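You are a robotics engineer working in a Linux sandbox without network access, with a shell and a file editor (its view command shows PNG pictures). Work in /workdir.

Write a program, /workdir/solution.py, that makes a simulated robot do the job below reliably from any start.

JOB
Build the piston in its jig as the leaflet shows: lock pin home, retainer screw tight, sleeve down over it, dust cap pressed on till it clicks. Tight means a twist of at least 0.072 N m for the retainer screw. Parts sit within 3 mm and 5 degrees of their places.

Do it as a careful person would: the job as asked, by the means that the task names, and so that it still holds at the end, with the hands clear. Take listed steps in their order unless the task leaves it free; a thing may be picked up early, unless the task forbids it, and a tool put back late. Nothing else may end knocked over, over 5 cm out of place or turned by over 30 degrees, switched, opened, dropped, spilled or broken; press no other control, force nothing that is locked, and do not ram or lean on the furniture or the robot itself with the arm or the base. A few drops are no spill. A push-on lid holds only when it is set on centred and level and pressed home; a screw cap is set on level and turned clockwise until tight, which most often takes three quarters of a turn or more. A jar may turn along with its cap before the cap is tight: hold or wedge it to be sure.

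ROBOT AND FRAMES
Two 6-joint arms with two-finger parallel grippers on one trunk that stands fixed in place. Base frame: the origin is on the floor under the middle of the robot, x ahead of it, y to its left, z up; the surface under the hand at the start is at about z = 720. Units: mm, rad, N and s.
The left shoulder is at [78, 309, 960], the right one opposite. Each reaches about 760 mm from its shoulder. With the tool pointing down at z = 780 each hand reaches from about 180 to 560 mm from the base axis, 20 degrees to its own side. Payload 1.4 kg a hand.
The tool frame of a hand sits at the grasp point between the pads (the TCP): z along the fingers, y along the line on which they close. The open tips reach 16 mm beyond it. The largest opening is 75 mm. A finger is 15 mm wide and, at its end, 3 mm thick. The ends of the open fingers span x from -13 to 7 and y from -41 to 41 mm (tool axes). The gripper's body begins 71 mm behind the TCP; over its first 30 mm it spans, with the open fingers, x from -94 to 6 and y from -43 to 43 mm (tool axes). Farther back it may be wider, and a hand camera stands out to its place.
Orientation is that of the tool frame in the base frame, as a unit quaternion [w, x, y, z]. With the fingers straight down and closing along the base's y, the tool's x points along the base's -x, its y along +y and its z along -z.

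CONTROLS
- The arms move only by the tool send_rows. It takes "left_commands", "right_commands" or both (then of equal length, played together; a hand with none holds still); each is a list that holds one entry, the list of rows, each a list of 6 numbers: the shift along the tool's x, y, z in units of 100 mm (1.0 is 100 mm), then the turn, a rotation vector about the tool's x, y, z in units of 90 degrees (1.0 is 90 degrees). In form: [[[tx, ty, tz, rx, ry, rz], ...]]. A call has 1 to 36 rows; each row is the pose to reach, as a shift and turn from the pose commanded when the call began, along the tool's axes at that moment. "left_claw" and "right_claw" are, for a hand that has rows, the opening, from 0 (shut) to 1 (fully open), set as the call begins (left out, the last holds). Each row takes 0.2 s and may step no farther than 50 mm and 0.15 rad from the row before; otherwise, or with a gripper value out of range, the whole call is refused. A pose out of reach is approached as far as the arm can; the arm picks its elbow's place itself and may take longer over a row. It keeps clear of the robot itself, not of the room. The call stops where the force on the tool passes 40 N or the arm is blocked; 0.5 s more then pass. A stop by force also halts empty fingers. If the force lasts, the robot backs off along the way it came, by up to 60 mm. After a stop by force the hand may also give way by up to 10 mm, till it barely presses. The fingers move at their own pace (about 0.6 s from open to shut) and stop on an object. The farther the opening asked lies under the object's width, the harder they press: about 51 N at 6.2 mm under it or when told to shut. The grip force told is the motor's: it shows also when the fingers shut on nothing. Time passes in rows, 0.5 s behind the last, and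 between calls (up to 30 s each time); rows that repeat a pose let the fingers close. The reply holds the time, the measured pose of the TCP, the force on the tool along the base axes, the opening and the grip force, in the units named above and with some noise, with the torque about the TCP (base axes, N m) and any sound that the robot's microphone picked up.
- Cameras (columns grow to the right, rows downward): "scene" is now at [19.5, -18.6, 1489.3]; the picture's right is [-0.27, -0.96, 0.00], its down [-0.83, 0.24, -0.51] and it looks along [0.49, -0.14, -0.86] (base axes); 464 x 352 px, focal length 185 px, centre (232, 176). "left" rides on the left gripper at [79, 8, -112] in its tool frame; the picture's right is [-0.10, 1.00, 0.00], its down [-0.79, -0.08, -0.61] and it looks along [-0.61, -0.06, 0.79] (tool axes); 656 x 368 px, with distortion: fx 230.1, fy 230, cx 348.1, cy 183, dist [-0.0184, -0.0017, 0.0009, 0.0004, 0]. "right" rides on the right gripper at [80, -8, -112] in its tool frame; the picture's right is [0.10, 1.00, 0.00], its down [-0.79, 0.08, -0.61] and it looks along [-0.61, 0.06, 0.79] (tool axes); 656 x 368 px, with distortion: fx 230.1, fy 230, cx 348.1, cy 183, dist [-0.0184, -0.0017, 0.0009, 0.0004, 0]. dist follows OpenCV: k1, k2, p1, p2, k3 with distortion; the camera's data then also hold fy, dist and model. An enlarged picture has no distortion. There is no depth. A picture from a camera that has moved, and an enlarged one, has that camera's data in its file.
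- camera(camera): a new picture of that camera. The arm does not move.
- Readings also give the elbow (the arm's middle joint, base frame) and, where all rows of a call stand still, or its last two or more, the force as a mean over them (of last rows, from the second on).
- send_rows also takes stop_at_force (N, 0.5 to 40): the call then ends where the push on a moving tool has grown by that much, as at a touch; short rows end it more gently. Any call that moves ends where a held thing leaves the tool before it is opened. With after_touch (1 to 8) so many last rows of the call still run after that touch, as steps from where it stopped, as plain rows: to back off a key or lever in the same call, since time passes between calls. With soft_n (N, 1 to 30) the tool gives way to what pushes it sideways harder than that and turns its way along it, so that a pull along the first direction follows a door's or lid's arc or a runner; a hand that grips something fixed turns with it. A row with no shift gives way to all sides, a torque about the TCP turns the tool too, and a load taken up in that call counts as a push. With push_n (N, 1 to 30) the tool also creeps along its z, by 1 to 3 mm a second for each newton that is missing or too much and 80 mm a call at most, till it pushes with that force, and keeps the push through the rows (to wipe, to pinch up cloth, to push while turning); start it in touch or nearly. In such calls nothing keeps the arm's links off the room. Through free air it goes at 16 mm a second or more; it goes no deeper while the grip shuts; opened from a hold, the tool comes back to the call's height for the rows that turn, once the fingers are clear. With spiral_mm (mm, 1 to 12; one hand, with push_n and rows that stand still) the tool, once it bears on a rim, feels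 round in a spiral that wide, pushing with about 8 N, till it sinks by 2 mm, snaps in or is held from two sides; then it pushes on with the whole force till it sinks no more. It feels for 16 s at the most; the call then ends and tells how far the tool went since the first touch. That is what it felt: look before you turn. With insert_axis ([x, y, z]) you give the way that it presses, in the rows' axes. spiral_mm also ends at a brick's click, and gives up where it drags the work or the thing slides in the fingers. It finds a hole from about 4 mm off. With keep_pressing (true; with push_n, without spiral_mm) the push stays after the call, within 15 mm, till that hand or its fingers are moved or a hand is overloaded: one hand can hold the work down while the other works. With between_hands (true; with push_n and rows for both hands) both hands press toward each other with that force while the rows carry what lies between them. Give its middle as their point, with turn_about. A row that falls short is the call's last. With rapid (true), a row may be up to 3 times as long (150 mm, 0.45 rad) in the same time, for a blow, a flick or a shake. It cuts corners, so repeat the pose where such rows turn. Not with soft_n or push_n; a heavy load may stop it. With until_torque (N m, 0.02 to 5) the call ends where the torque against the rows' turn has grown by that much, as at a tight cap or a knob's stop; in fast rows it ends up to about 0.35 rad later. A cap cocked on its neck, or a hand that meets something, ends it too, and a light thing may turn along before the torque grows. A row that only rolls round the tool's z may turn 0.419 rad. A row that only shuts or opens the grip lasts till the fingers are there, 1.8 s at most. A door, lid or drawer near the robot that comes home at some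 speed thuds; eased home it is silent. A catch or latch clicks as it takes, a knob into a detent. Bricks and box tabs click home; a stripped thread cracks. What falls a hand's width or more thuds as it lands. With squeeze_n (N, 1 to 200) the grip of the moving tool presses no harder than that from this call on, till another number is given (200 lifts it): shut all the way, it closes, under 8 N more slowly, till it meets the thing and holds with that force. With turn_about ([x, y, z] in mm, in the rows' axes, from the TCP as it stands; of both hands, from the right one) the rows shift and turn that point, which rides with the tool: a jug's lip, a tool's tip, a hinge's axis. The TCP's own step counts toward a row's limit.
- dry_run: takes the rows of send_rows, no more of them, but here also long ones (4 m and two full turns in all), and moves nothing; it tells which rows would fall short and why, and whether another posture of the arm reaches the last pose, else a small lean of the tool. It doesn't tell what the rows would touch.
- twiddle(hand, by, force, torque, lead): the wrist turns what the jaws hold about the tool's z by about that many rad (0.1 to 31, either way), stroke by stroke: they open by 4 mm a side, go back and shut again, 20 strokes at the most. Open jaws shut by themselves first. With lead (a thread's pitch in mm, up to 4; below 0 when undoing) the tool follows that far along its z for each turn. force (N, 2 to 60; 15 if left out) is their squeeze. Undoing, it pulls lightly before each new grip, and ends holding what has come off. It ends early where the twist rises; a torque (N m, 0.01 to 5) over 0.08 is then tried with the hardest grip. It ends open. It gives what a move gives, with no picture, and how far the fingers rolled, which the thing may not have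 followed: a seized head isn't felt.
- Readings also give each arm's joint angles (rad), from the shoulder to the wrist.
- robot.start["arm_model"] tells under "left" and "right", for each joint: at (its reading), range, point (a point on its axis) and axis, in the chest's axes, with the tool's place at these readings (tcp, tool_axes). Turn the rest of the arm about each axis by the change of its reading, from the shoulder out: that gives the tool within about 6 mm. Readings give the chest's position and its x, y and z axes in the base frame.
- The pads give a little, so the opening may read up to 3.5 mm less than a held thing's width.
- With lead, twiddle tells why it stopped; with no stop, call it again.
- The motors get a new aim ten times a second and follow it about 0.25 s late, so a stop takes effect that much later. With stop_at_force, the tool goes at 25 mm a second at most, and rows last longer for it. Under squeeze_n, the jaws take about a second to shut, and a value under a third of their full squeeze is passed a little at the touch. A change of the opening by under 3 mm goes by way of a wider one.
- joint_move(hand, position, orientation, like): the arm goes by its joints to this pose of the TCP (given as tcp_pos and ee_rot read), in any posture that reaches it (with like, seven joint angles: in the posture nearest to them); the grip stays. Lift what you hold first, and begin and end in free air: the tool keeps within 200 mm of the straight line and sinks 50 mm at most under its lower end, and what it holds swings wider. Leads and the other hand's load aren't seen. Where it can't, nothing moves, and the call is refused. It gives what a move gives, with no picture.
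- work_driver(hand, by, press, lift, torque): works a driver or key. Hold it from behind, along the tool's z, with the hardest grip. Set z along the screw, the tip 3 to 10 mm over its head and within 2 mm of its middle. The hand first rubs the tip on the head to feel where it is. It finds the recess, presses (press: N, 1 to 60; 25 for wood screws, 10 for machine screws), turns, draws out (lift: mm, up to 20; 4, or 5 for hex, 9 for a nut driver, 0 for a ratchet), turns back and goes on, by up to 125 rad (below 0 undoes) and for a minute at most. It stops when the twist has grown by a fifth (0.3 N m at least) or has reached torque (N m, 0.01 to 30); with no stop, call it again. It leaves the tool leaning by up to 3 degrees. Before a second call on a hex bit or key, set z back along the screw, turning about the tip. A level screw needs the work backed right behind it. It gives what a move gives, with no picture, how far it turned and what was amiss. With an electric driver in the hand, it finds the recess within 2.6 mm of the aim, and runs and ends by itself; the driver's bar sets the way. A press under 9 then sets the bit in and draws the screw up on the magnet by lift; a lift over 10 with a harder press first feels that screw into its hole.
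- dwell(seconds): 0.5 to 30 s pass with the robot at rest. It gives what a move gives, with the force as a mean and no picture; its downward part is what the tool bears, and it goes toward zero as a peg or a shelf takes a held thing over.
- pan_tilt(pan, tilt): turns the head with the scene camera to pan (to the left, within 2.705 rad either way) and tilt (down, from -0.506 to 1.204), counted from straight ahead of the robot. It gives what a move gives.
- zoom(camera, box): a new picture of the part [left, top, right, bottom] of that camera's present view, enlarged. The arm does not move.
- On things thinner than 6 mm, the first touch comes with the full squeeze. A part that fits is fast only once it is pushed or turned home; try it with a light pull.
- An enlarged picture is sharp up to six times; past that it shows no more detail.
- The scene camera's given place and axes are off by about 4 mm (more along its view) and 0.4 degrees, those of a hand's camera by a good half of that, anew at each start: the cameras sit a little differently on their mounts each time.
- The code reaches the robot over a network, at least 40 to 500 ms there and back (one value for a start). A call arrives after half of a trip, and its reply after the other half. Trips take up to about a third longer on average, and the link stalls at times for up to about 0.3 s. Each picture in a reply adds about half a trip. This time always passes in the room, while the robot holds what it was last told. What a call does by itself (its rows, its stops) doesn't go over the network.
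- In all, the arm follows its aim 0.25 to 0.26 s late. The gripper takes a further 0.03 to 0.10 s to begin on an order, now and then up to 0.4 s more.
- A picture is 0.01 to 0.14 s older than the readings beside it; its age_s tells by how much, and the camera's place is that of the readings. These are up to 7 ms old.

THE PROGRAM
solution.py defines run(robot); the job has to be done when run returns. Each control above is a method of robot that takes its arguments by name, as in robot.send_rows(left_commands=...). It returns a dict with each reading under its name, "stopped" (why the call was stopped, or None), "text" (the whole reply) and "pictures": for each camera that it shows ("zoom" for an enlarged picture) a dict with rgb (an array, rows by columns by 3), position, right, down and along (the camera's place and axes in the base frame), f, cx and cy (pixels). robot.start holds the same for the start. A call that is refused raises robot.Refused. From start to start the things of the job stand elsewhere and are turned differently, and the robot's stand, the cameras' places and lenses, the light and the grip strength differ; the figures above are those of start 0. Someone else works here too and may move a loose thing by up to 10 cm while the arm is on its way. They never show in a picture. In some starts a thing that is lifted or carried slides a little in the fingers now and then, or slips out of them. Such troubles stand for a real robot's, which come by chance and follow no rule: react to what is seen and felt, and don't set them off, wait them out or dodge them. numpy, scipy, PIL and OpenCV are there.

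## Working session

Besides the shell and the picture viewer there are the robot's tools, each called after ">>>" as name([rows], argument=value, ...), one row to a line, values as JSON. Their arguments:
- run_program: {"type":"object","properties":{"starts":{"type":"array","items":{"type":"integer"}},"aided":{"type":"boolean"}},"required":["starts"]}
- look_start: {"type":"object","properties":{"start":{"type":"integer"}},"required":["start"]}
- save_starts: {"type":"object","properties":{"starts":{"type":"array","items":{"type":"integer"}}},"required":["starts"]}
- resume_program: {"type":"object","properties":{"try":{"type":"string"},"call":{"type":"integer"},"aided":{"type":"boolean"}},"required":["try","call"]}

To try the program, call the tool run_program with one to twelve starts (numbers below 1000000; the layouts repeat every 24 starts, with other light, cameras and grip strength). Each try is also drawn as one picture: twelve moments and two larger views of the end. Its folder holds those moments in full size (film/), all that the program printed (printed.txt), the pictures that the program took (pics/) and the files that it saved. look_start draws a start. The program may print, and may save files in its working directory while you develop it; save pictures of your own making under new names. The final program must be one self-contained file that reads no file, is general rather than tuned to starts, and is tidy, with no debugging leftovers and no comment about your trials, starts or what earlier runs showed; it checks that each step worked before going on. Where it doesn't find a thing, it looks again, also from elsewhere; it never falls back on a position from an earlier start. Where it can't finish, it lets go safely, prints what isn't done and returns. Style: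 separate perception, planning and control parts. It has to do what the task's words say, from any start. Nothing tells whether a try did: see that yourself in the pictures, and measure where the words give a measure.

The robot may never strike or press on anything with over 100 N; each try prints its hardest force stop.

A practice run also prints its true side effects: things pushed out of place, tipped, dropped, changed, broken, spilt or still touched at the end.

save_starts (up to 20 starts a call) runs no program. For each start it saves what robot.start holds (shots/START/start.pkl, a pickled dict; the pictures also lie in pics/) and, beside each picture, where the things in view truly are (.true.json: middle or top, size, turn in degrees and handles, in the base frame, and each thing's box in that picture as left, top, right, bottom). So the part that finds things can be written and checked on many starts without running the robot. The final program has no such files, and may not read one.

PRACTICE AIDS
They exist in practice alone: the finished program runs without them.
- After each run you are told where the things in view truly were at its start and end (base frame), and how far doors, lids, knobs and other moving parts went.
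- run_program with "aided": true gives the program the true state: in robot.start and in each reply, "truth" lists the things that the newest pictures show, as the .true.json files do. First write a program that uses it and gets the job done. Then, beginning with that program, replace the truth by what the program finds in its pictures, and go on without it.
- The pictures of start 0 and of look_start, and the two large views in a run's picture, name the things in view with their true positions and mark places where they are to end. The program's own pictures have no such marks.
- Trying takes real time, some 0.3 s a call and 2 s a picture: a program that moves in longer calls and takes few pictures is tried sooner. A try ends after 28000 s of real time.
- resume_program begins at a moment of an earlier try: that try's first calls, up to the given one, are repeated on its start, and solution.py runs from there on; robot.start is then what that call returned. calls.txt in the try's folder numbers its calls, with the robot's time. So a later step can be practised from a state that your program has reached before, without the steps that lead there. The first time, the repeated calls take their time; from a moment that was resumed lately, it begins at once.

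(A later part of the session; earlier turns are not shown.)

View /tmp/a.png

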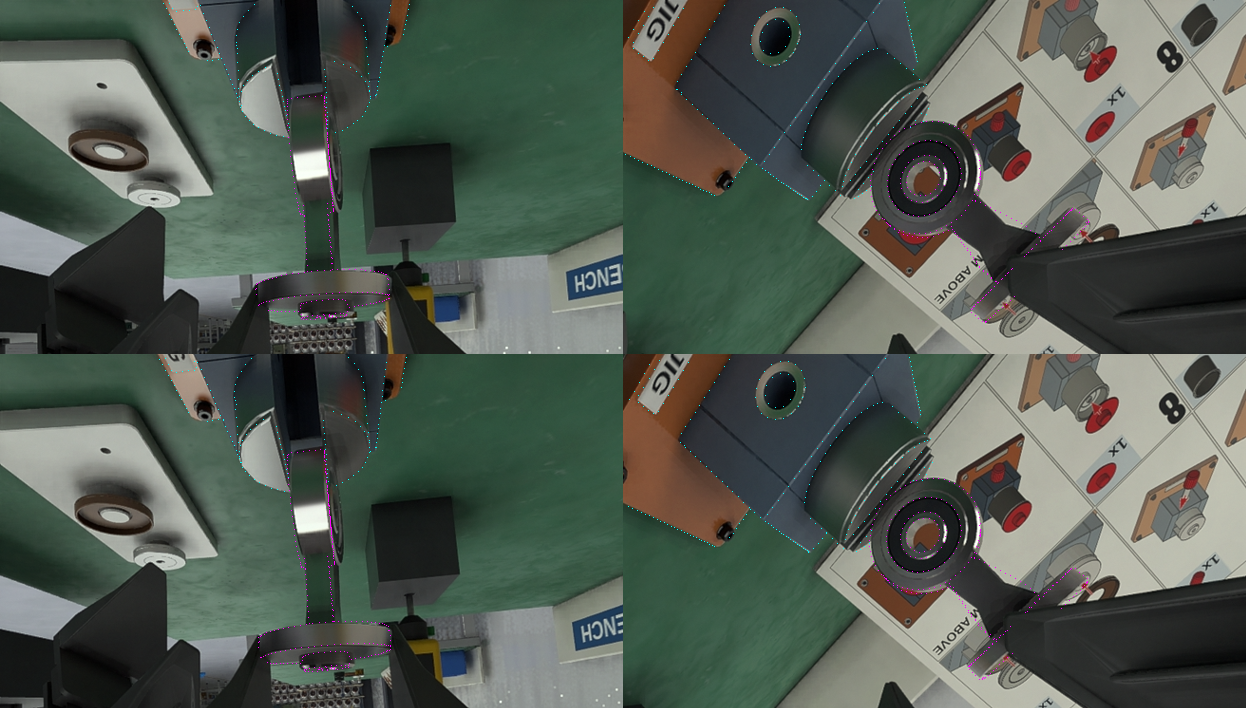

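```bash
cd /workdir; wc -l src/*.py; cat src/32_eyes.py
```

```text
    27 src/00_head.py
   109 src/10_geometry.py
   135 src/20_shapes.py
   185 src/21_things.py
    77 src/22_kinematics.py
   244 src/23_parts.py
   102 src/24_arm_model.py
   289 src/30_vision.py
   132 src/31_find.py
   325 src/32_eyes.py
   161 src/40_planner.py
   230 src/41_grasps.py
   291 src/50_arm.py
   129 src/60_cell.py
   128 src/61_handling.py
   181 src/62_fitting.py
   101 src/70_job.py
  2846 total
class Eyes:
    """Takes the pictures and turns them into views of the bench."""

    def __init__(self, robot, bench, arms):
        self.robot, self.bench, self.arms = robot, bench, arms
        self.gains = {camera: white_balance(picture["rgb"]) for camera, picture in robot.start["pictures"].items()}
        self.head, self.first_view, self.first_poses = None, None, {}
        self.refuted, self.last_seen = [], {}

    def screens(self):
        """All that can stand in a camera's way."""
        hands = [(hand_shape(round(arm.width)), arm.tool) for arm in self.arms]
        loads = [(self.bench.shapes[arm.load], arm.tool @ arm.grip) for arm in self.arms if arm.load]
        return self.bench.things() + hands + loads

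    def zoom(self, camera, box):
        picture = self.robot.zoom(camera=camera, box=[int(round(b)) for b in box])["pictures"]["zoom"]
        return {**picture, "rgb": np.uint8(np.minimum(picture["rgb"] * self.gains[camera] + 0.5, 255))}

    def face_bench(self, pan):
        self.robot.pan_tilt(pan=pan, tilt=1.0)
        picture = self.robot.camera(camera="scene")["pictures"]["scene"]
        self.head = View(picture["rgb"], picture["f"], (picture["cx"], picture["cy"]), camera_pose(picture))

    def overview(self, columns=3):
        """The bench as the head sees it, put together from enlarged pictures."""
        uv = self.head.project(np.array([[x, y, TABLE] for x in AREA[:, 0] for y in AREA[:, 1]]))
        top, bottom = self.head.project(np.array([[700, 0, TABLE + 170], [AREA[0, 0], 0, TABLE]]))[:, 1]
        width = int(np.ceil(0.88 * np.ptp(uv[:, 0]) / columns / 29)) * 29
        height = width * 22 // 29
        rows = int(np.ceil((bottom - top) / height - 0.25))
        left, top = int(uv[:, 0].mean() - columns * width / 2), int(min(top, (top + bottom - rows * height) / 2 + 4))
        tiles = [[self.zoom("scene", [u, v, u + width, v + height]) for u in left + width * np.arange(columns)]
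                 for v in top + height * np.arange(rows)]
        first = tiles[0][0]
        rgb = np.vstack([np.hstack([tile["rgb"] for tile in row]) for row in tiles])
        return View(rgb, first["f"], (first["cx"], first["cy"]), self.head.pose)

    def survey(self):
        """Looks for all things with the head's camera."""
        view, bench = self.overview(), self.bench
        leaflet = find_leaflet(view)
        bench.poses.clear()
        if leaflet:
            bench.add("leaflet", *leaflet)
        for name in KINDS:
            self.pick_out(view, name)
        bench.turn_board()
        self.first_view, self.first_poses = view, dict(bench.poses)

    def survey_again(self):
        """Looks whether the loose things are still in their places, and finds those that are not; gives the view."""
        view, bench = self.overview(), self.bench
        for name in [name for name in ("board", *PARTS) if name in bench.poses and name not in bench.mounted]:
            kind, T, view.screens = KINDS[name], bench.poses[name], self.screens()
            view.dull[:] = 0
            fit = settle_on(view, kind, T[None], 6, height=3)
            if fit and fit.seen > 0.7 and fit.score < kind.least + 0.08:
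                del bench.poses[name]
                self.pick_out(view, name)
                bench.poses.setdefault(name, T)
        bench.turn_board()
        return view

    def mark_known(self, view, name):
        """Marks what is known to be something else than the thing; a part may lie on the board."""
        view.screens = self.screens()
        beneath = self.bench.shapes["board"] if name in PARTS else None
        view.dull = grown(view.silhouette([thing for thing in view.screens if thing[0] is not beneath]), 2)

    def mark_unchanged(self, view, name):
        """Marks what an overview has in common with the first one, or what has moved but is known."""
        shapes, poses, view.screens = self.bench.shapes, self.bench.poses, self.screens()
        changed = differences(view, self.first_view) | view.silhouette([(shapes[name], self.first_poses[name])])
        parts = view.silhouette([(shapes[other], poses[other]) for other in PARTS if other in poses])
        view.dull = 1 - grown(changed, 2) | grown(parts, 2)

    def pick_out(self, view, name):
        """Looks in a view for a thing that lies as it is laid out."""
        kind = KINDS[name]
        self.mark_known(view, name)
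        for spots, least in ((self.bench.pedestals(name), 0.38), (coloured_spots(view, kind, kind.colour), kind.least),
                             (coloured_spots(view, kind, "metal"), kind.least + 0.1)):
            fits = find(view, kind, kind.rests, spots, 0.58 if kind.radius > 20 else 1)
            if fits and fits[0].score > least:
                self.bench.poses[name] = fits[0].pose
                break

    def likely_poses(self, view, name):
        """Where in a view a lost part may lie, the likeliest first; where a closer look has shown none comes last."""
        kind, ranked = KINDS[name], []
        spots = coloured_spots(view, kind, kind.colour) + coloured_spots(view, kind, "metal")
        for fit in find(view, kind, kind.fallen, spots):
            middle = place(fit.pose, kind.middle)
            refuted = any(other == name and norm(middle - point) < 15 for other, point in self.refuted)
            score = fit.score * (1 - 0.7 * view.dull[view.silhouette([(kind.shape, fit.pose)]) > 0].mean())
            if score > 0.5 * kind.least:
                ranked.append((score + 0.1 * (norm(middle - self.last_seen.get(name, 0)) < 130) - 0.25 * refuted, fit.pose))
        return [T for _, T in sorted(ranked, key=lambda item: -item[0])]

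    def forget(self, name, refuted=False):
        """Notes that a thing has to be looked for; refuted says that it is not where it was believed to be."""
        if name in self.bench.poses:
            if refuted:
                self.refuted.append((name, self.bench.middle(name)))
            else:
                self.last_seen[name] = self.bench.middle(name)
            del self.bench.poses[name]

    def look(self, arm, centre, radius):
        """An enlarged view of a ball from a hand's camera."""
        pose, lens = arm.camera, arm.lens
        local = place(inv(pose), centre)
        if local[2] < 0.3 * norm(local):
            raise Trouble(f"the {arm.side} camera does not face what it should see")
        middle = np.array([lens["cx"], lens["cy"]]) + lens["f"] * local[:2] / local[2]
        half = lens["size"] * np.clip(lens["f"] * radius * norm(local) / local[2] ** 2 / lens["size"][1], 1 / 12, 0.5)
        middle = np.clip(middle, half, lens["size"] - half)
        picture = self.zoom(arm.side, np.r_[middle - half, middle + half])
        arm.read_camera(picture)
        view = View(picture["rgb"], picture["f"], (picture["cx"], picture["cy"]), arm.camera)
        view.screens = self.screens()
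        return view

    def fit_mount(self, arm):
        """Finds where the camera sits on the hand from its picture of the open fingers."""
        fingers, mount = hand_shape(round(arm.width)), arm.model.mount
        view = self.look(arm, place(arm.tool, [0, 0, 4]), 36)
        view.pose, view.screens = mount, []
        fits = [Fit([view], fingers, T, belief(T, 2, 0.004, mount[:3, 3])) for T in slide(view, fingers, HERE[None], 7)]
        if fits and fits[0].edges > 0.3:
            arm.model.mount = inv(fits[0].pose) @ mount

    def sight_jig(self, arm, reach):
        """Teaches the arm's model with one picture of the jig, which may show up to reach mm off its place."""
        shape, jig = self.bench.shapes["jig"], self.bench.poses["jig"]
        view = self.look(arm, place(jig, 35 * Z), 72 + reach)
        turned = shift(jig[:3, 3]) @ spin(view.pose[:3, 2], np.array([0, -1, 1]) * reach * 0.1 * DEG) @ frame(jig[:3, :3])
        fit = best_fit(Fit([view], shape, T, belief(T, 15, 0.1), WIDE) for T in slide(view, shape, turned, reach)[:2])
        if fit and fit.edges >= 0.42:
            arm.model.learn(arm.posture, jig @ inv(fit.pose) @ view.pose, jig, fit.information)

    def register(self, arm, view):
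        """Sets a view, and the arm that took it, true on the jig."""
        shape, jig = self.bench.shapes["jig"], self.bench.poses["jig"]
        turn = adjoint(frame(jig[:3, :3].T))
        prior = np.linalg.inv(turn @ arm.model.doubt(arm.posture, jig[:3, 3], 3) @ turn.T)
        fits = [Fit([view], shape, jig, prior)]
        if fits[0].edges < 0.55:
            fits += [Fit([view], shape, T, prior, anchor=jig) for T in slide(view, shape, jig[None], 14)]
        fit = max(fits, key=lambda f: f.edges)
        if fit.edges < 0.35:
            raise Trouble(f"the {arm.side} camera does not make out the jig")
        view.pose = jig @ inv(fit.pose) @ view.pose
        arm.model.set_true(arm.posture, view.pose @ inv(arm.model.mount))
        view.screens = self.screens()

    def examine(self, arm, name, fallen=False):
        """Finds a loose thing anew in a hand's picture, near where it is believed to lie; a fallen one may lie any way."""
        kind, T, middle = KINDS[name], self.bench.poses[name], self.bench.middle(name)
        reach, height = 25 if fallen else 12, min(4, kind.radius / 8)
        arm.model.trim = np.zeros(6)
        view = self.look(arm, middle, kind.radius + reach)
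        turns = np.arange(-21, 22, 3) * DEG if len(kind.headings(T)) > 1 else np.zeros(1)
        fits = [] if fallen else [settle_on(view, kind, swung(T, middle, turns), reach, height)]
        if fallen or len(turns) > 1 and not (fits[0] and fits[0].score > 0.55):
            fits += [settle_on(view, kind, kind.lying(rest, middle, kind.headings(rest)), reach, height)
                     for rest in (kind.fallen if fallen else kind.rests)]
        fits = [fit for fit in fits if fit and fit.score > 0.28]
        if fallen:
            best = self.likeliest_fall(view, name, fits, tumbled(view, kind, middle, reach))
        else:
            best = max(fits, key=lambda fit: fit.score + 0.04 * (fit is fits[0]), default=None)
        if best:
            self.take_in(arm, name, best)
        return best

    def likeliest_fall(self, view, name, laid, tilted):
        """Of the fits to a fallen thing, the one that explains the most of the picture and is borne by something."""
        kind, best, most = KINDS[name], None, 0
        longest = max([kind.radius] + [fit.extent for fit in laid + tilted])
        for fit in laid + tilted:
            share = accounts_for(view, kind, fit.pose, self.bench.middle(name))
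            height, apart = self.bench.gaps(name, fit.pose)
            afloat = height if height < 5 else min(height, apart)
            merit = 0.6 * fit.score + 0.4 * fit.extent / longest + 0.5 * share - 0.035 * np.clip(abs(afloat) - 4, 0, 8)
            if fit in tilted:
                merit -= 0.05 if apart < 6 else 0.2
                fit.anchor = shift(-afloat * Z) @ fit.pose
            if merit > most and fit.score > (0.28 if apart > -8 else 0.45) and fit.extent / kind.radius + 3 * share > 3.5:
                best, most = fit, merit
        return best

    def refine(self, arm, name):
        """A last look at a loose thing from close by; it counts only if it nearly bears out what is believed."""
        kind, T, middle = KINDS[name], self.bench.poses[name], self.bench.middle(name)
        view = self.look(arm, middle, kind.radius + 5)
        prior = belief(T, 1.5, 0.015, kind.middle)
        starts = [T, *slide(view, kind.shape, T[None], 4, True)]
        fit = best_fit(Fit([view], kind.shape, start, prior, WIDE, T) for start in starts)
        if fit.score < 0.15 and fit.seen > 0.6:
            raise Trouble(f"the {name} is no longer there")
        if fit.score > 0.28 and fit.seen > 0.4 and norm(place(fit.pose, kind.middle) - middle) < 5:
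            self.take_in(arm, name, fit)

    def take_in(self, arm, name, fit):
        """Notes where a hand has seen a thing. Its height is known, so a small error in that is the arm's."""
        middle = KINDS[name].middle
        sunk = shift(np.clip(place(fit.anchor, middle) - place(fit.pose, middle), -4, 4) * Z)
        arm.model.set_true(arm.posture, sunk @ arm.tool)
        self.bench.poses[name] = sunk @ fit.pose

    def fit_load(self, arm, views, shifts, turns):
        """Fits what a hand holds. It may have slid or turned between the pads, and a screw may lean toward one of them."""
        kind, T = KINDS[arm.load], arm.tool @ arm.grip
        shape, pinch = kind.shape, place(inv(arm.grip), 9 * Z)
        views = [view.around(place(T, kind.middle), 1.5 * kind.radius + 12) or view for view in views]
        views = [view for view in views if view.outline(shape, T)[4].sum() >= 12] or views[:1]

        def best(some, starts, bonus):
            """The fit from the first start is kept unless another is better by the bonus; one view tells little of depth."""
            depth = np.array([np.inf, np.inf, 0.5 if len(some) == 1 else np.inf])
            fits = [Fit(some, shape, start, belief(start, shifts, turns, pinch, arm.tool)
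                        + belief(start, depth, np.inf, pinch, some[0].pose), WIDE) for start in starts]
            changes = np.array([(angle_between(fit.pose[:3, 2], T[:3, 2]), norm(place(fit.pose - T, pinch))) for fit in fits])
            return fits[np.argmax(merits(fits) - changes @ [0.25, 0.008] + bonus * (np.arange(len(fits)) == 0))]

        def turned(view, pose, axis):
            """The likeliest poses in a view of those turned about an axis of the tool between the pads."""
            pivot = arm.tool @ shift(9 * Z)
            return slide(view, shape, pivot @ spin(axis, np.arange(-36, 37, 3) * DEG) @ inv(pivot) @ pose, 6)

        fit = best(views, [T], 0)
        if len(views) > 1 and fit.worst > 0.45 and (not shape.thread or fit.ribs > 0.1):
            return fit
        start = T
        for axis in [X, Y] if shape.thread else [Y]:
            fit = best(views[:1], [start, *turned(views[0], start, axis)[:4]], 0.03 * len(views))
            start = fit.pose
        if len(views) > 1:
            depths = np.outer([0, -2, 2, -4, 4, -6, 6], unit(start[:3, 3] - views[0].eye))
            fit = best(views, [T, *shift(depths) @ start, *turned(views[1], T, Y)[:2]], 0.05)
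        return fit

    def check_grip(self, arm):
        """Measures how a part sits in the hand, unless another thing stands before it."""
        kind, T = KINDS[arm.load], arm.tool @ arm.grip
        view = self.look(arm, place(T, kind.middle), kind.radius + 6)
        view.screens, screens = self.bench.things(), view.screens
        if view.screened(place(T, kind.shape.skin)).mean() < 0.2:
            view.screens = screens
            fit = self.fit_load(arm, [view], np.array([2.5, 0.7, 2.5]), np.array([0.04, 0.08, 0.04]))
            if fit.edges > 0.3:
                arm.grip = inv(arm.tool) @ fit.pose

    def set_true(self, arm, toward=None):
        """Sets an arm true on a picture of the jig, which reaches out toward a point; gives whether that worked."""
        jig = place(self.bench.poses["jig"], 35 * Z)
        toward = jig if toward is None else toward
        try:
            self.register(arm, self.look(arm, (jig + toward) / 2, 60 + norm(jig - toward) / 2))
        except Trouble:
            return False
        return True

    def views_of(self, arms, point, radius):
        """Views of a ball near the jig from the hands that can be set true on the jig."""
        views = [self.look(arm, point, radius) for arm in arms if self.set_true(arm, point)]
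        if not views:
            raise Trouble("no camera makes out the jig")
        for view in views:
            view.screens = self.screens()
        return views

    def follow_stack(self, name, views):
        """Refines the place of the stack, which has some play in the jig, on one of its parts."""
        if name != "jig":
            shape, T = self.bench.shapes[name], self.bench.poses[name]
            starts = [T] + [start for view in views for start in slide(view, shape, T[None], 5, True)]
            fits = [Fit(views, shape, start, belief(T, np.array([1.5, 1.5, 0.3]), 0.005)) for start in starts]
            fit = max(fits, key=lambda f: f.edges + 0.03 * (f is fits[0]))
            if fit.edges > 0.4 and fit.seen > 0.15:
                self.bench.shift_stack((fit.pose - T)[:3, 3] * [1, 1, 0])
                for view in views:
                    view.screens = self.screens()

    def inspect(self, arms, part):
        """Measures a part that is believed to be at or near its seat; forgets its place if it is not there."""
        kind = KINDS[part.name]
        views = self.views_of(arms, place(self.bench.poses[part.name], part.shown), min(kind.radius, 35) + 10)
        self.follow_stack(part.on, views)
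        self.fit_at_seat(part, views)

    def fit_at_seat(self, part, views):
        """Tells apart whether a part is home, stands before its seat or, if it is small, has toppled there."""
        kind, T, seat = KINDS[part.name], self.bench.poses[part.name], self.bench.seat(part)
        home = seat @ spin(Z, bearing((inv(seat) @ T)[:3, 0]))
        starts = np.array([T, home, part.before(home, part.short)])
        starts = [*starts, *(start for view in views for start in slide(view, kind.shape, starts, 8)[:2])]
        for upset in kind.upsets if kind.radius < 10 else []:
            toppled = shift((seat[2, 3] - TABLE) * Z) @ kind.lying(upset, seat[:3, 3], kind.headings(upset))
            starts += [start for view in views for start in slide(view, kind.shape, toppled, 18, True)[:3]]
        fits = [Fit(views, kind.shape, start, belief(start, 1.5, 0.04), WIDE) for start in starts]
        leans = np.array([angle_between(fit.pose[:3, 2], seat[:3, 2]) for fit in fits])
        fit = fits[np.argmax(merits(fits) - 0.5 * np.minimum(leans, 0.1))]
        if fit.score > 0.22:
            self.bench.poses[part.name] = fit.pose
        else:
            del self.bench.poses[part.name]

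    def gauge_stack(self, arms):
        """Gives where the screw's seat is now."""
        self.follow_stack("retainer", self.views_of(arms, self.bench.seat(PARTS["screw"])[:3, 3], 30))
        return shift(self.bench.seat(PARTS["screw"])[:3, 3])

    def measure(self, arm, observers, part):
        """Measures where a held part is, and the thing that it goes onto, from two sides."""
        T, kind = arm.tool @ arm.grip, KINDS[part.name]
        size = min(kind.radius, 45)
        views = self.views_of([arm, *observers], place(T, part.tip + unit(kind.middle - part.tip) * 0.5 * size), size + 16)
        self.follow_stack(part.on, views)
        fit = self.fit_load(arm, views, 1.5, 0.04)
        if fit.edges < 0.3:
            raise Trouble(f"the {part.name} is not to be seen in the hand")
        arm.grip = inv(arm.tool) @ fit.pose
```

```bash
cd /workdir; cat src/40_planner.py
```

```text
# ======================================================================================================
# Planning
# ======================================================================================================

LEVERS = np.array([500, 500, 400, 280, 280, 170])
ROOM = [Prism(shift([0, 0, 700]), [183, 450, 200]), Prism(shift([0, 0, 1200]), [60, 60, 400], 60),
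        Prism(shift([900, 0, 900]), [100, 900, 400])]
FAR = 60.0
BATCH = 250


class Planner:
    """Finds postures and ways that keep the arms clear of the things, of the room and of each other."""

    def __init__(self, bench, arms):
        self.bench, self.arms = bench, arms
        self.random = np.random.default_rng(0)

    def load_balls(self, arm):
        if arm.load is None:
            return NO_BALLS
        skin = place(arm.grip, self.bench.shapes[arm.load].skin)
        return np.c_[skin, np.ones(len(skin))][::1 + len(skin) // 60]

    def taken_up_by(self, arm):
        """The balls that cover an arm where it is and where it is about to go."""
        spots, sizes = arm.model.balls(np.array([arm.posture, *arm.reserved]), arm.width, self.load_balls(arm))
        return spots.reshape(-1, 3), np.tile(sizes, len(spots))

    def clearance(self, arm, q, opening=None, extra=None, but=(), alone=False, slack=0.04):
        """For each posture, the least distance of arm, hand and load from all but the things in but (up to FAR).

        It is -FAR for a posture that has less than that slack to the ends of the arm's range.
        """
        q = np.atleast_2d(q)
        if len(q) > BATCH:
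            batches = np.array_split(q, len(q) // BATCH + 1)
            return np.concatenate([self.clearance(arm, batch, opening, extra, but, alone, slack) for batch in batches])
        least = np.full(len(q), -FAR)
        ok = arm.kinematics.slack(q) > slack
        if ok.any():
            centres, radii = arm.model.balls(q[ok], arm.width if opening is None else opening,
                                             self.load_balls(arm) if extra is None else extra)
            gaps = np.minimum(centres[..., 2] - TABLE - radii, FAR)
            radii = np.broadcast_to(radii, gaps.shape)
            squares = (centres ** 2).sum(-1)
            for prism in self.bench.prisms(but) + ROOM:
                middle = prism.pose[:3, 3]
                near = squares - 2 * centres @ middle + middle @ middle < (norm(prism.half) + radii + gaps) ** 2
                near[:, :3] = False
                if near.any():
                    gaps[near] = np.minimum(gaps[near], prism.distance(centres[near]) - radii[near])
            least[ok] = gaps.min(1)
            if not alone:
                spots, sizes = self.taken_up_by(arm.other)
                apart = np.sqrt(abs(squares[..., None] - 2 * centres @ spots.T + (spots ** 2).sum(1)))
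                least[ok] = np.minimum(least[ok], (apart - sizes - radii[..., None]).min((1, 2)) - 10)
        return least

    def risk(self, arm, q, opening):
        """A cost for postures near to the things that a touch would upset; their places are known only from afar."""
        centres, radii = arm.model.balls(q, opening)
        prisms = self.bench.prisms([name for name in self.bench.poses if name not in ("driver", "leaflet")])
        gaps = np.min([(prism.distance(centres) - radii).min(1) for prism in prisms], 0, initial=FAR)
        return 4 * np.exp(-np.maximum(gaps, 0) / 5)

    def room(self, arm, q):
        """The clearance of postures that the arm is known to reach."""
        return self.clearance(arm, q, slack=-0.5)

    def route(self, arm, goal, margin=25.0):
        """Postures that lead to the goal; close to both ends the margin shrinks to what is there."""
        ends = np.array([arm.posture, goal])
        poses, room = arm.model.tool(ends), self.room(arm, ends)
        nodes = np.vstack([ends, self.stopovers(arm, poses, margin)])
        lengths = norm((nodes[:, None] - nodes) * LEVERS, axis=2) + 30
        checked = set()
        for _ in range(150):
            total, previous = dijkstra(lengths, indices=0, return_predecessors=True)
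            if total[1] > 1e6:
                break
            stops = [1]
            while stops[0]:
                stops.insert(0, previous[stops[0]])
            for a, b in zip(stops, stops[1:]):
                if (a, b) not in checked:
                    q = np.linspace(nodes[a], nodes[b], int(lengths[a, b] / 14) + 2)
                    away = norm(arm.model.tool(q)[:, None, :3, 3] - poses[:, :3, 3], axis=2)
                    if (self.room(arm, q) < np.minimum(margin, (room - 1.5 + 0.25 * away).min(1))).any():
                        lengths[a, b] = lengths[b, a] = 1e7
                        break
                    checked.add((a, b))
            else:
                return nodes[stops[1:]]
        if margin > 15:
            return self.route(arm, goal, 14.0)
        raise NoWay(f"no free way for the {arm.side} arm")

    def stopovers(self, arm, ends, margin):
        """Free postures above and behind both ends of a way, and scattered between them."""
        random, count = self.random, 150
        inward = unit((arm.kinematics.base - ends[:, :3, 3]) * [1, 1, 0])
        near = [shift(up * Z + back * inward[i]) @ ends[i] for i in (0, 1) for up, back in
                ((30, 0), (60, 0), (110, 0), (180, 0), (40, 40), (90, 60), (160, 90), (0, 60), (30, 130))]
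        near += [T @ shift(-back * Z) for T in ends for back in (40, 90)]
        poses = between(ends[0], ends[1], count - 1)
        poses[:, :3, :3] = rotation(np.outer(random.normal(0, 0.4, count), Z)) @ poses[:, :3, :3]
        poses[:, :3, 3] += random.normal(0, 90, (count, 3)) + 60 * Z + 70 * inward.mean(0)
        q = arm.model.solve(np.vstack([near, poses]), 1)
        needed = np.r_[np.full(len(near), min(margin, 8)), np.full(count, margin + 5)]
        return q[self.clearance(arm, q) > needed][:70]

    def viewpoints(self, arm, target, distances, margin=25.0, lift=(12, 26), but=(), count=1500):
        """Free postures, and their cameras' places, from which the hand's camera sees a target past its fingers."""
        random = self.random
        wrist = random.uniform([-1.5, -1.0, -1.9], [0.3, 1.0, 1.9], (count, 3))
        toward = spin(Z, bearing(target - arm.kinematics.base))
        R = toward @ spin(Y, wrist[:, 0]) @ spin(X, wrist[:, 1]) @ spin(Z, wrist[:, 2]) @ DOWN
        aside, up = random.uniform(-0.3, 0.3, count), random.uniform(*lift, count) * DEG
        seen_at = unit(np.c_[aside, -np.tan(up), np.ones(count)]) * random.uniform(*distances, (count, 1))
        q = arm.model.solve(shift(target) @ R @ shift(-place(arm.model.mount, seen_at)), 1)
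        q = q[self.clearance(arm, q, slack=0.1) > margin]
        eyes = (arm.model.tool(q) @ arm.model.mount)[:, :3, 3]
        clear = ~self.things_hide(eyes, target, but) & ~self.arm_hides(arm.other, eyes, target)
        return q[clear], eyes[clear]

    def lookout(self, arm, target, but):
        """A new posture from which a hand sees the target from low down and across the other hand's line of sight."""
        across = bearing(arm.other.camera[:3, 3] - target)
        for margin in (30, 18):
            q, eyes = self.viewpoints(arm, target, (165, 260), margin, but=but, count=3000)
            if len(q):
                way = unit(eyes - target)
                cost = 2 * np.cos(bearing(way) - across) ** 2 + 6 * (way[:, 2] - 0.42) ** 2
                cost += norm(eyes - target, axis=1) / 120 + 2 * np.maximum(way[:, 0] - 0.2, 0) + 0.15 / arm.kinematics.slack(q)
                cost += np.exp(-(norm(eyes - arm.camera[:3, 3], axis=1) / 70) ** 2)
                return q[cost.argmin()]
        return None

    def overlook(self, target, distances, slope, but=()):
        """The hand, and its posture, that sees a spot on the table from most nearly that slope; None for both if none does."""
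        best = (0.7, None, None)
        for arm in self.arms:
            q, eyes = self.viewpoints(arm, target, distances, 35, but=but)
            cost = abs(unit(eyes - target)[:, 2] - np.sin(slope)) + 0.03 / arm.kinematics.slack(q)
            if len(q) and cost.min() < best[0]:
                best = cost.min(), arm, q[cost.argmin()]
        return best[1:]

    def things_hide(self, eyes, target, but=()):
        """For which of the eyes a thing stands before the target."""
        lines = target + unit(eyes - target)[:, None] * np.arange(12, 130, 8)[:, None]
        return np.any([prism.distance(lines).min(1) < 2 for prism in self.bench.prisms(but)], 0)

    @staticmethod
    def arm_hides(arm, eyes, target):
        ways = unit(eyes - target)
        spots, sizes = arm.model.balls(arm.posture, arm.width)
        along = np.clip(ways @ (spots - target).T, 0, norm(eyes - target, axis=1)[:, None])
        gaps = norm(target + along[..., None] * ways[:, None] - spots, axis=2) - sizes
        return ((gaps < np.minimum(6, 0.2 * along)) & (along > 4)).any(1)
```

```bash
cd /workdir; cat src/41_grasps.py src/61_handling.py
```

```text
def raised(T, height):
    """The tool's pose moved as straight up as it can be without a step toward either jaw."""
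    jaws = T[..., :3, 1]
    return shift(height * unit(Z - jaws[..., 2:] * jaws)) @ T


def askew(T, angle):
    """The tool's pose swung about the upright between its fingertips."""
    return swung(T, place(T, 11 * Z), angle)


class Move:
    """A hand's grasp on a part (the tool in the part's frame), and the pose in which it sets the part down."""

    def __init__(self, part, arm, hold, grasp, goal, cost):
        self.part, self.arm, self.hold, self.grasp, self.goal, self.cost = part, arm, hold, grasp, goal, cost
        self.spare, self.skew, self.seats, self.topples = 15, 0.0, False, False

    @property
    def opening(self):
        return min(OPEN, self.hold.width + self.spare)

    def tool_on(self, T):
        """The tool's pose in which the jaws shut on the part at T."""
        return askew(T @ self.grasp, self.skew)


class GraspPlanner:
    """Chooses hand and grasp so that a part can be both picked up and put where it has to go."""

    LIFT = 30.0
    # how much wider than the part the jaws open, how far askew they come (degrees), and what that costs
    STYLES = ((18, 0, 0), (11, 0, 1.5), (7, 0, 4), (26, 20, 5), (26, -20, 5), (34, 38, 8), (34, -38, 8))

    def __init__(self, planner):
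        self.planner, self.bench = planner, planner.bench
        self.failures = []

    def ease(self, arm, poses, level=6.0):
        """How awkward each of the tool's poses is for the arm; infinite out of reach or down on the table."""
        q = arm.kinematics.solve(poses)
        slack = arm.kinematics.slack(q)
        corners = np.array([[80, 0, -115, 1], [-90, 30, -55, 1], [-90, -30, -55, 1]])
        cost = 0.25 / np.maximum(slack, 0.01) + 0.6 * q[..., 4] ** 2 + 0.1 * q[..., 5] ** 2
        cost += level * poses[..., 2, 1] ** 2 + 0.8 * (1 + poses[..., 2, 2])
        for failed, posture in self.failures:
            cost += 2.5 * (failed is arm) * np.exp(-((q - posture) ** 2).sum(-1) / 0.5 ** 2)
        return np.where((slack > 0.08) & ((poses[..., 2, :] @ corners.T).min(-1) > TABLE + 8), cost, np.inf)

    @staticmethod
    def leverage(poses, seat):
        """How far the soft wrist stands beside the axis of a seat, in units of half the hand's length."""
        return norm(place(inv(seat) @ poses, [-44, 0, -240])[:, :2], axis=1) / 120

    def with_room(self, arm, cost, poses, opening, needed, but=()):
        """Adds to the costs what it takes to be in these poses with the jaws so far open."""
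        cost, some = cost.copy(), np.isfinite(cost)
        if some.any():
            q = arm.model.solve(poses[some], 2)
            room = self.planner.clearance(arm, q, opening, NO_BALLS, but, True)
            tightness = 2 / np.maximum(room - needed + 1, 1) + self.planner.risk(arm, q, opening)
            cost[some] += np.where(room > needed, tightness, np.inf)
        return cost

    def pick_costs(self, arm, hold, part, T, spare, skew=0.0):
        if skew and not hold.slim:
            return np.full(len(hold.grasps), np.inf)
        poses, opening = askew(T @ hold.grasps, skew), min(OPEN, hold.width + spare)
        cost = self.with_room(arm, self.ease(arm, poses), poses, opening, 0.3)
        cost = self.with_room(arm, cost, poses, hold.width, 0.3, [part.name])
        for lift in (0.3 * self.LIFT, self.LIFT):
            cost = self.with_room(arm, cost, raised(poses, lift), opening, 0.3)
        some = np.isfinite(cost)
        for lift in (12, 50) * some.any().item():
            eyes = (raised(poses[some], lift) @ arm.model.mount)[:, :3, 3]
            cost[some] += 2.5 * self.planner.things_hide(eyes, place(T, KINDS[part.name].middle), [part.name])
        return cost

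    def seat_costs(self, arm, hold, part, seat):
        skin = place(part.before(seat, part.entry + 14), KINDS[part.name].shape.skin)
        if not hold.seats or any(p.distance(skin).min() < 8 for p in self.bench.prisms([part.name, *self.bench.mounted])):
            return np.full(len(hold.grasps), np.inf)
        poses, above = (part.before(seat, distance) @ hold.grasps for distance in (part.short + hold.early, part.entry + 14))
        cost = (self.ease(arm, poses) + self.ease(arm, above)) / 2
        cost += (0.1 + part.force / 16) * self.leverage(poses, seat) ** 2 + hold.early / 2
        cost = self.with_room(arm, cost, poses, hold.width + 10, 2, [part.name])
        for slip in shift(9 * Z) @ spin(Y, np.array([-5, 5]) * DEG) @ shift(-9 * Z):
            cost += 2 * np.isinf(self.with_room(arm, cost, poses @ slip, hold.width, -1, [part.name]))
        return self.with_room(arm, cost, above, hold.width, 6, [part.name])

    def costs(self, method, part, *arguments):
        return {(arm, hold): method(arm, hold, part, *arguments) for arm in self.planner.arms for hold in part.holds}

    @staticmethod
    def link(part, first, second, goal):
        """The best move with the costs first at the one end and second at the other."""
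        moves = []
        for arm, hold in first:
            total = first[arm, hold] + hold.least_alike(second[arm, hold])
            a = total.argmin()
            b = np.where(hold.alike == hold.alike[a], second[arm, hold], np.inf).argmin()
            moves.append(Move(part, arm, hold, hold.grasps[a], goal @ hold.grasps[b] @ inv(hold.grasps[a]), total[a]))
        return min(moves, key=lambda move: move.cost)

    def best_move(self, part):
        """The move that seats a part or, if that is awkward, lays it out better."""
        seat = self.bench.seat(part)
        seats = self.costs(self.seat_costs, part, seat)
        moves = []
        for spare, skew, penalty in self.STYLES:
            if moves and moves[0].cost < penalty + 9:
                break
            picks = self.costs(self.pick_costs, part, self.bench.poses[part.name], spare, skew * DEG)
            new = [self.link(part, picks, seats, seat)]
            new[0].seats = True
            if min([new[0].cost + penalty] + [move.cost for move in moves]) > 9:
                new += self.lay_outs(part, min(spare, 18), picks, seats)
            for move in new:
                move.spare, move.skew, move.cost = spare, skew * DEG, move.cost + penalty
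            moves = sorted(moves + new, key=lambda move: move.cost)
        return moves[0]

    def choose(self, part):
        """The next move toward seating a part; it may take another part out of the way."""
        bench, move = self.bench, self.best_move(part)
        places = np.array([bench.middle(part.name), part.before(bench.seat(part), part.entry)[:3, 3]])
        for other in PARTS.values():
            if move.cost < 13 or other is part or other.name in bench.mounted or other.name not in bench.poses:
                continue
            if norm(places - bench.middle(other.name), axis=1).min() < 170:
                kept = bench.poses.pop(other.name)
                freed = self.best_move(part).cost
                bench.poses[other.name] = kept
                if freed < min(move.cost - 6, 1e3):
                    picks = self.costs(self.pick_costs, other, kept, 15)
                    asides = self.lay_outs(other, 15, picks, picks)
                    if asides:
                        return min(asides, key=lambda aside: aside.cost)
        if not np.isfinite(move.cost):
            raise Trouble(f"no hand can get at the {part.name}")
        return move

    def choose_push(self, part, seat):
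        """The hand, and the pose of its shut fingers on the part, that push it home with the least strain on the wrist."""
        moves, now = [], self.bench.poses[part.name]
        poses = seat @ part.push.grasps
        for arm in self.planner.arms:
            cost = self.ease(arm, poses, 1.0) + 2 * self.leverage(poses, seat) ** 2
            cost[cost > np.sort(cost)[150]] = np.inf
            cost = self.with_room(arm, cost, poses, 0, 6, [part.name])
            cost = self.with_room(arm, cost, part.before(now, 3) @ part.push.grasps, 0, 2)
            cost = self.with_room(arm, cost, part.before(now, 12) @ part.push.grasps, 0, 6)
            moves.append(Move(part, arm, part.push, part.push.grasps[cost.argmin()], seat, cost.min()))
        move = min(moves, key=lambda move: move.cost)
        if not np.isfinite(move.cost):
            raise Trouble(f"no hand can push the {part.name}")
        return move

    def choose_stroke(self, seat, arms, steps):
        """A hand, and its poses along an easy clockwise stroke about the screw, of up to so many steps of 10 degrees."""
        headings, best = np.arange(180, -181, -10) * DEG, (-np.inf, None, None)
        for arm in arms:
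            toward = bearing(seat[:3, 3] - arm.kinematics.base)
            for grasp in TURNING:
                poses = shift(seat[:3, 3]) @ spin(Z, toward + headings) @ grasp
                cost = self.ease(arm, poses) + 3 * angle_between(grasp[:3, 2], -Z)
                for height in (3, 30):
                    cost = self.with_room(arm, cost, shift(height * Z) @ poses, 22, 2, ["screw"])
                for a, b in itertools.combinations(range(len(poses)), 2):
                    if 3 <= b - a <= steps and (b - a) / 2 - cost[a:b + 1].max() > best[0]:
                        best = (b - a) / 2 - cost[a:b + 1].max(), arm, poses[a:b + 1]
        if best[1] is None:
            raise Trouble("no hand can turn the screw")
        return best[1:]

    def free_spots(self, part, count=6):
        """Spots on the table with room for a part and a hand; later parts keep out of the pin's way to the jig."""
        x, y = grid(np.arange(300, 540, 20.0), np.arange(-300, 301, 20.0))
        spots = np.c_[x, y, np.full(len(x), TABLE + 10)]
        prisms = self.bench.prisms([part.name])
        if part.name not in ("rod", "pin"):
            prisms.append(Prism(self.bench.poses["jig"] @ shift(-150 * X), [150, 80, 50]))
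        room = np.min([prism.distance(spots) for prism in prisms], 0) - KINDS[part.name].radius
        merit, chosen = np.where(room > 12, np.minimum(room, 60) - abs(y) / 15 - abs(x - 400) / 8, -np.inf), []
        while len(chosen) < count and np.isfinite(merit).any():
            chosen.append(spots[merit.argmax()])
            merit[norm(spots - chosen[-1], axis=1) < 75] = -np.inf
        return chosen

    def lay_outs(self, part, spare, picks, seats):
        """Moves to free spots, with the cost of going on from there to the seat added."""
        kind, kept = KINDS[part.name], self.bench.poses[part.name]
        picks = {key: cost for key, cost in picks.items() if np.isfinite(cost).any()}
        seats = {key: cost for key, cost in seats.items() if np.isfinite(cost).any()}
        lays = [(rest, rest) for rest in kind.stable] + [(pose, HERE) for pose in kind.toppling if kept[2, 2] < 0]
        lays = np.array([[kind.lying(pose, spot, heading * DEG) for pose in lay] for spot in self.free_spots(part) for lay in lays
                         for heading in range(0, 360, 30 if abs(lay[0][2, 2]) < 0.99 else 360)])
        if not (picks and seats and len(lays)):
            return []

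        def estimate(costs, poses):
            totals = []
            for (arm, hold), cost in costs.items():
                cost = hold.least_alike(cost)
                some = np.isfinite(cost)
                totals.append((self.ease(arm, poses[:, None] @ hold.grasps[some]) + cost[some]).min(1))
            return np.min(totals, 0)

        moves = []
        for T, rest in lays[np.argsort(estimate(picks, lays[:, 0]) + np.minimum(estimate(seats, lays[:, 1]), 30))[:12]]:
            self.bench.poses[part.name] = T
            move = self.link(part, picks, {key: self.pick_costs(*key, part, T, spare) for key in picks}, T)
            if np.isfinite(move.cost):
                self.bench.poses[part.name] = rest
                again = {key: self.pick_costs(*key, part, rest, 18) for key in seats}
                move.cost += min(self.link(part, seats, again, rest).cost, 30)
                move.topples = not np.allclose(T, rest)
                moves.append(move)
            if len(moves) == 3:
                break
        self.bench.poses[part.name] = kept
        return moves

    def letting_go(self, move, goal):
        """The tool's pose that sets a part down at the goal, or as nearly so as it still can after a slide in the fingers."""
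        arm, kind = move.arm, KINDS[move.part.name]
        tools = between(goal @ inv(arm.grip), goal @ move.grasp, 4)
        tools = shift(np.outer(kind.lowest(goal) - kind.lowest(tools @ arm.grip), Z)) @ tools
        room = np.minimum(self.planner.clearance(arm, arm.model.solve(tools), extra=NO_BALLS, alone=True), 0)
        return shift(min(-room.max(), 8) * Z) @ tools[room.argmax()]
class Handling:
    """Picks parts up and lays them down."""

    SIGHTS = (50, 65, 80, 95, GraspPlanner.LIFT)
    TIPS = 12 * Z

    def __init__(self, cell):
        self.cell, self.bench, self.eyes, self.planner = cell, cell.bench, cell.eyes, cell.planner
        self.move, self.origin = None, None

    def fetch(self, part):
        """Ends with the part in a hand that can seat it; gives that hand's move."""
        self.cell.look_round()
        for _ in range(7):
            move = self.approach(part)
            self.pick_up(move)
            if move.seats:
                return move
            self.lay_down(move, move.goal)
            if move.topples:
                self.eyes.forget(move.part.name)
        raise Trouble(f"the {part.name} does not come to lie so that it can be taken")

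    def approach(self, part):
        """Chooses a move and looks at its part from above, until the look bears the choice out."""
        for _ in range(5):
            if part.name not in self.bench.poses:
                self.cell.search(part.name)
            move = self.cell.grasps.choose(part)
            arm, name = move.arm, move.part.name
            believed = move.tool_on(self.bench.poses[name])
            self.hover(arm, believed, move.opening)
            if not self.eyes.examine(arm, name):
                self.eyes.forget(name)
                self.cell.search(name)
                continue
            change = untwist(inv(believed) @ move.tool_on(self.bench.poses[name]))
            if norm(change[:3]) < 12 and norm(change[3:]) < 6 * DEG:
                return move
        raise Trouble(f"the {part.name} is not to be found")

    def hover(self, arm, T, least):
        """Brings a hand over the pose T, with the jaws wide open for a free view if there is room for that."""
        self.cell.park(arm.other)
        above = arm.model.solve(np.array([raised(T, height) for height in self.SIGHTS]))
        opening = OPEN if self.planner.clearance(arm, above[:-1], OPEN).max() > 7 else least
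        if abs(arm.width - opening) > 3:
            arm.set_jaws(opening)
        self.cell.go(arm, above[np.minimum(self.planner.clearance(arm, above), 7).argmax()])

    def reach_in(self, move, T):
        """Brings the open fingers round a part; where a straight move misses, one joint alone carries them in."""
        arm, hold = move.arm, move.hold
        way = unit(T[:3, 3] - raised(T, 1)[:3, 3])
        lead, rate = arm.lead_joint(self.TIPS, way)
        arc = arm.reach_for(T) - np.outer(np.linspace(0, 13, 7), np.eye(6)[lead] * rate)
        room, blocked = self.planner.clearance(arm, arc, extra=NO_BALLS, alone=True), 0
        for attempt in range(7):
            if attempt:
                arm.line(raised(T, 14), 40)
            if attempt and room.min() > -0.3 and room[-1] > 4:
                arm.line_up(T, self.TIPS, way, 13, (hold.leeway / 2, 2 * DEG))
                arm.advance(T, self.TIPS, way, -3, free=True)
            else:
                arm.line(raised(T, 1), 30)
            for _ in range(2):
                if arm.behind(T, self.TIPS, way) > 1:
                    arm.advance(T, self.TIPS, way, -0.3)
            left = arm.behind(T, self.TIPS, way)
            miss = place(T, self.TIPS) - place(arm.tool, self.TIPS) - np.clip(left, 0, hold.grounded) * way
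            if norm(miss) < hold.leeway * (1 + 0.12 * attempt):
                return
            blocked += left > hold.grounded + hold.leeway + 1.5
            if blocked == 3:
                break
        raise Trouble(f"the fingers do not get round the {move.part.name}")

    def pick_up(self, move):
        arm, name = move.arm, move.part.name
        T = move.tool_on(self.bench.poses[name])
        arm.line(raised(T, GraspPlanner.LIFT), opening=move.opening)
        arm.line(raised(T, 12), 40)
        self.eyes.refine(arm, name)
        T = move.tool_on(self.bench.poses[name])
        self.reach_in(move, T)
        arm.set_jaws(0, squeeze_n=move.part.squeeze)
        if not -4.5 < arm.width - move.hold.width < 2.5:
            self.let_go(arm, move.opening)
            raise Trouble(f"the fingers did not shut on the {name} as they should")
        del self.bench.poses[name]
        self.move, self.origin = move, T @ inv(move.grasp)
        grip = inv(arm.tool) @ self.origin
        arm.load, arm.grip = name, shift(-place(grip @ move.grasp, self.TIPS) * Y) @ grip
        arm.draw_back(shift(GraspPlanner.LIFT * Z) @ arm.tool)
        self.eyes.check_grip(arm)

    def let_go(self, arm, opening):
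        """Opens the fingers and draws them away from what they held."""
        arm.relax()
        if arm.load:
            self.bench.poses[arm.load] = arm.tool @ arm.grip
        arm.load = None
        arm.set_jaws(opening)
        arm.draw_back(raised(arm.tool, GraspPlanner.LIFT + 10))

    def lay_down(self, move, goal):
        arm, grasps = move.arm, self.cell.grasps
        self.cell.go(arm, arm.reach_for(shift(grasps.LIFT * Z) @ grasps.letting_go(move, goal)), 150)
        self.eyes.check_grip(arm)
        arm.line(shift(-Z) @ grasps.letting_go(move, goal), 30, False)
        self.let_go(arm, min(move.opening, move.hold.width + 18))
        self.bench.poses[move.part.name] = goal

    def free_hands(self):
        """Puts back what a hand holds, and draws the hands away from the things; gives where a lost part fell."""
        fell = None
        for arm in self.cell.arms:
            arm.reserved = []
            if arm.load and arm.is_empty:
                fell = place(arm.tool @ arm.grip, KINDS[arm.load].middle)
                self.eyes.last_seen[arm.load] = np.r_[fell[:2], TABLE]
                arm.load = None
            room = self.planner.room(arm, arm.posture)[0]
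            if arm.load and room > -1:
                self.lay_down(self.move, self.origin)
            elif arm.load or room < 5:
                self.let_go(arm, arm.width + 12 * bool(arm.load or not arm.is_empty))
        return fell
```

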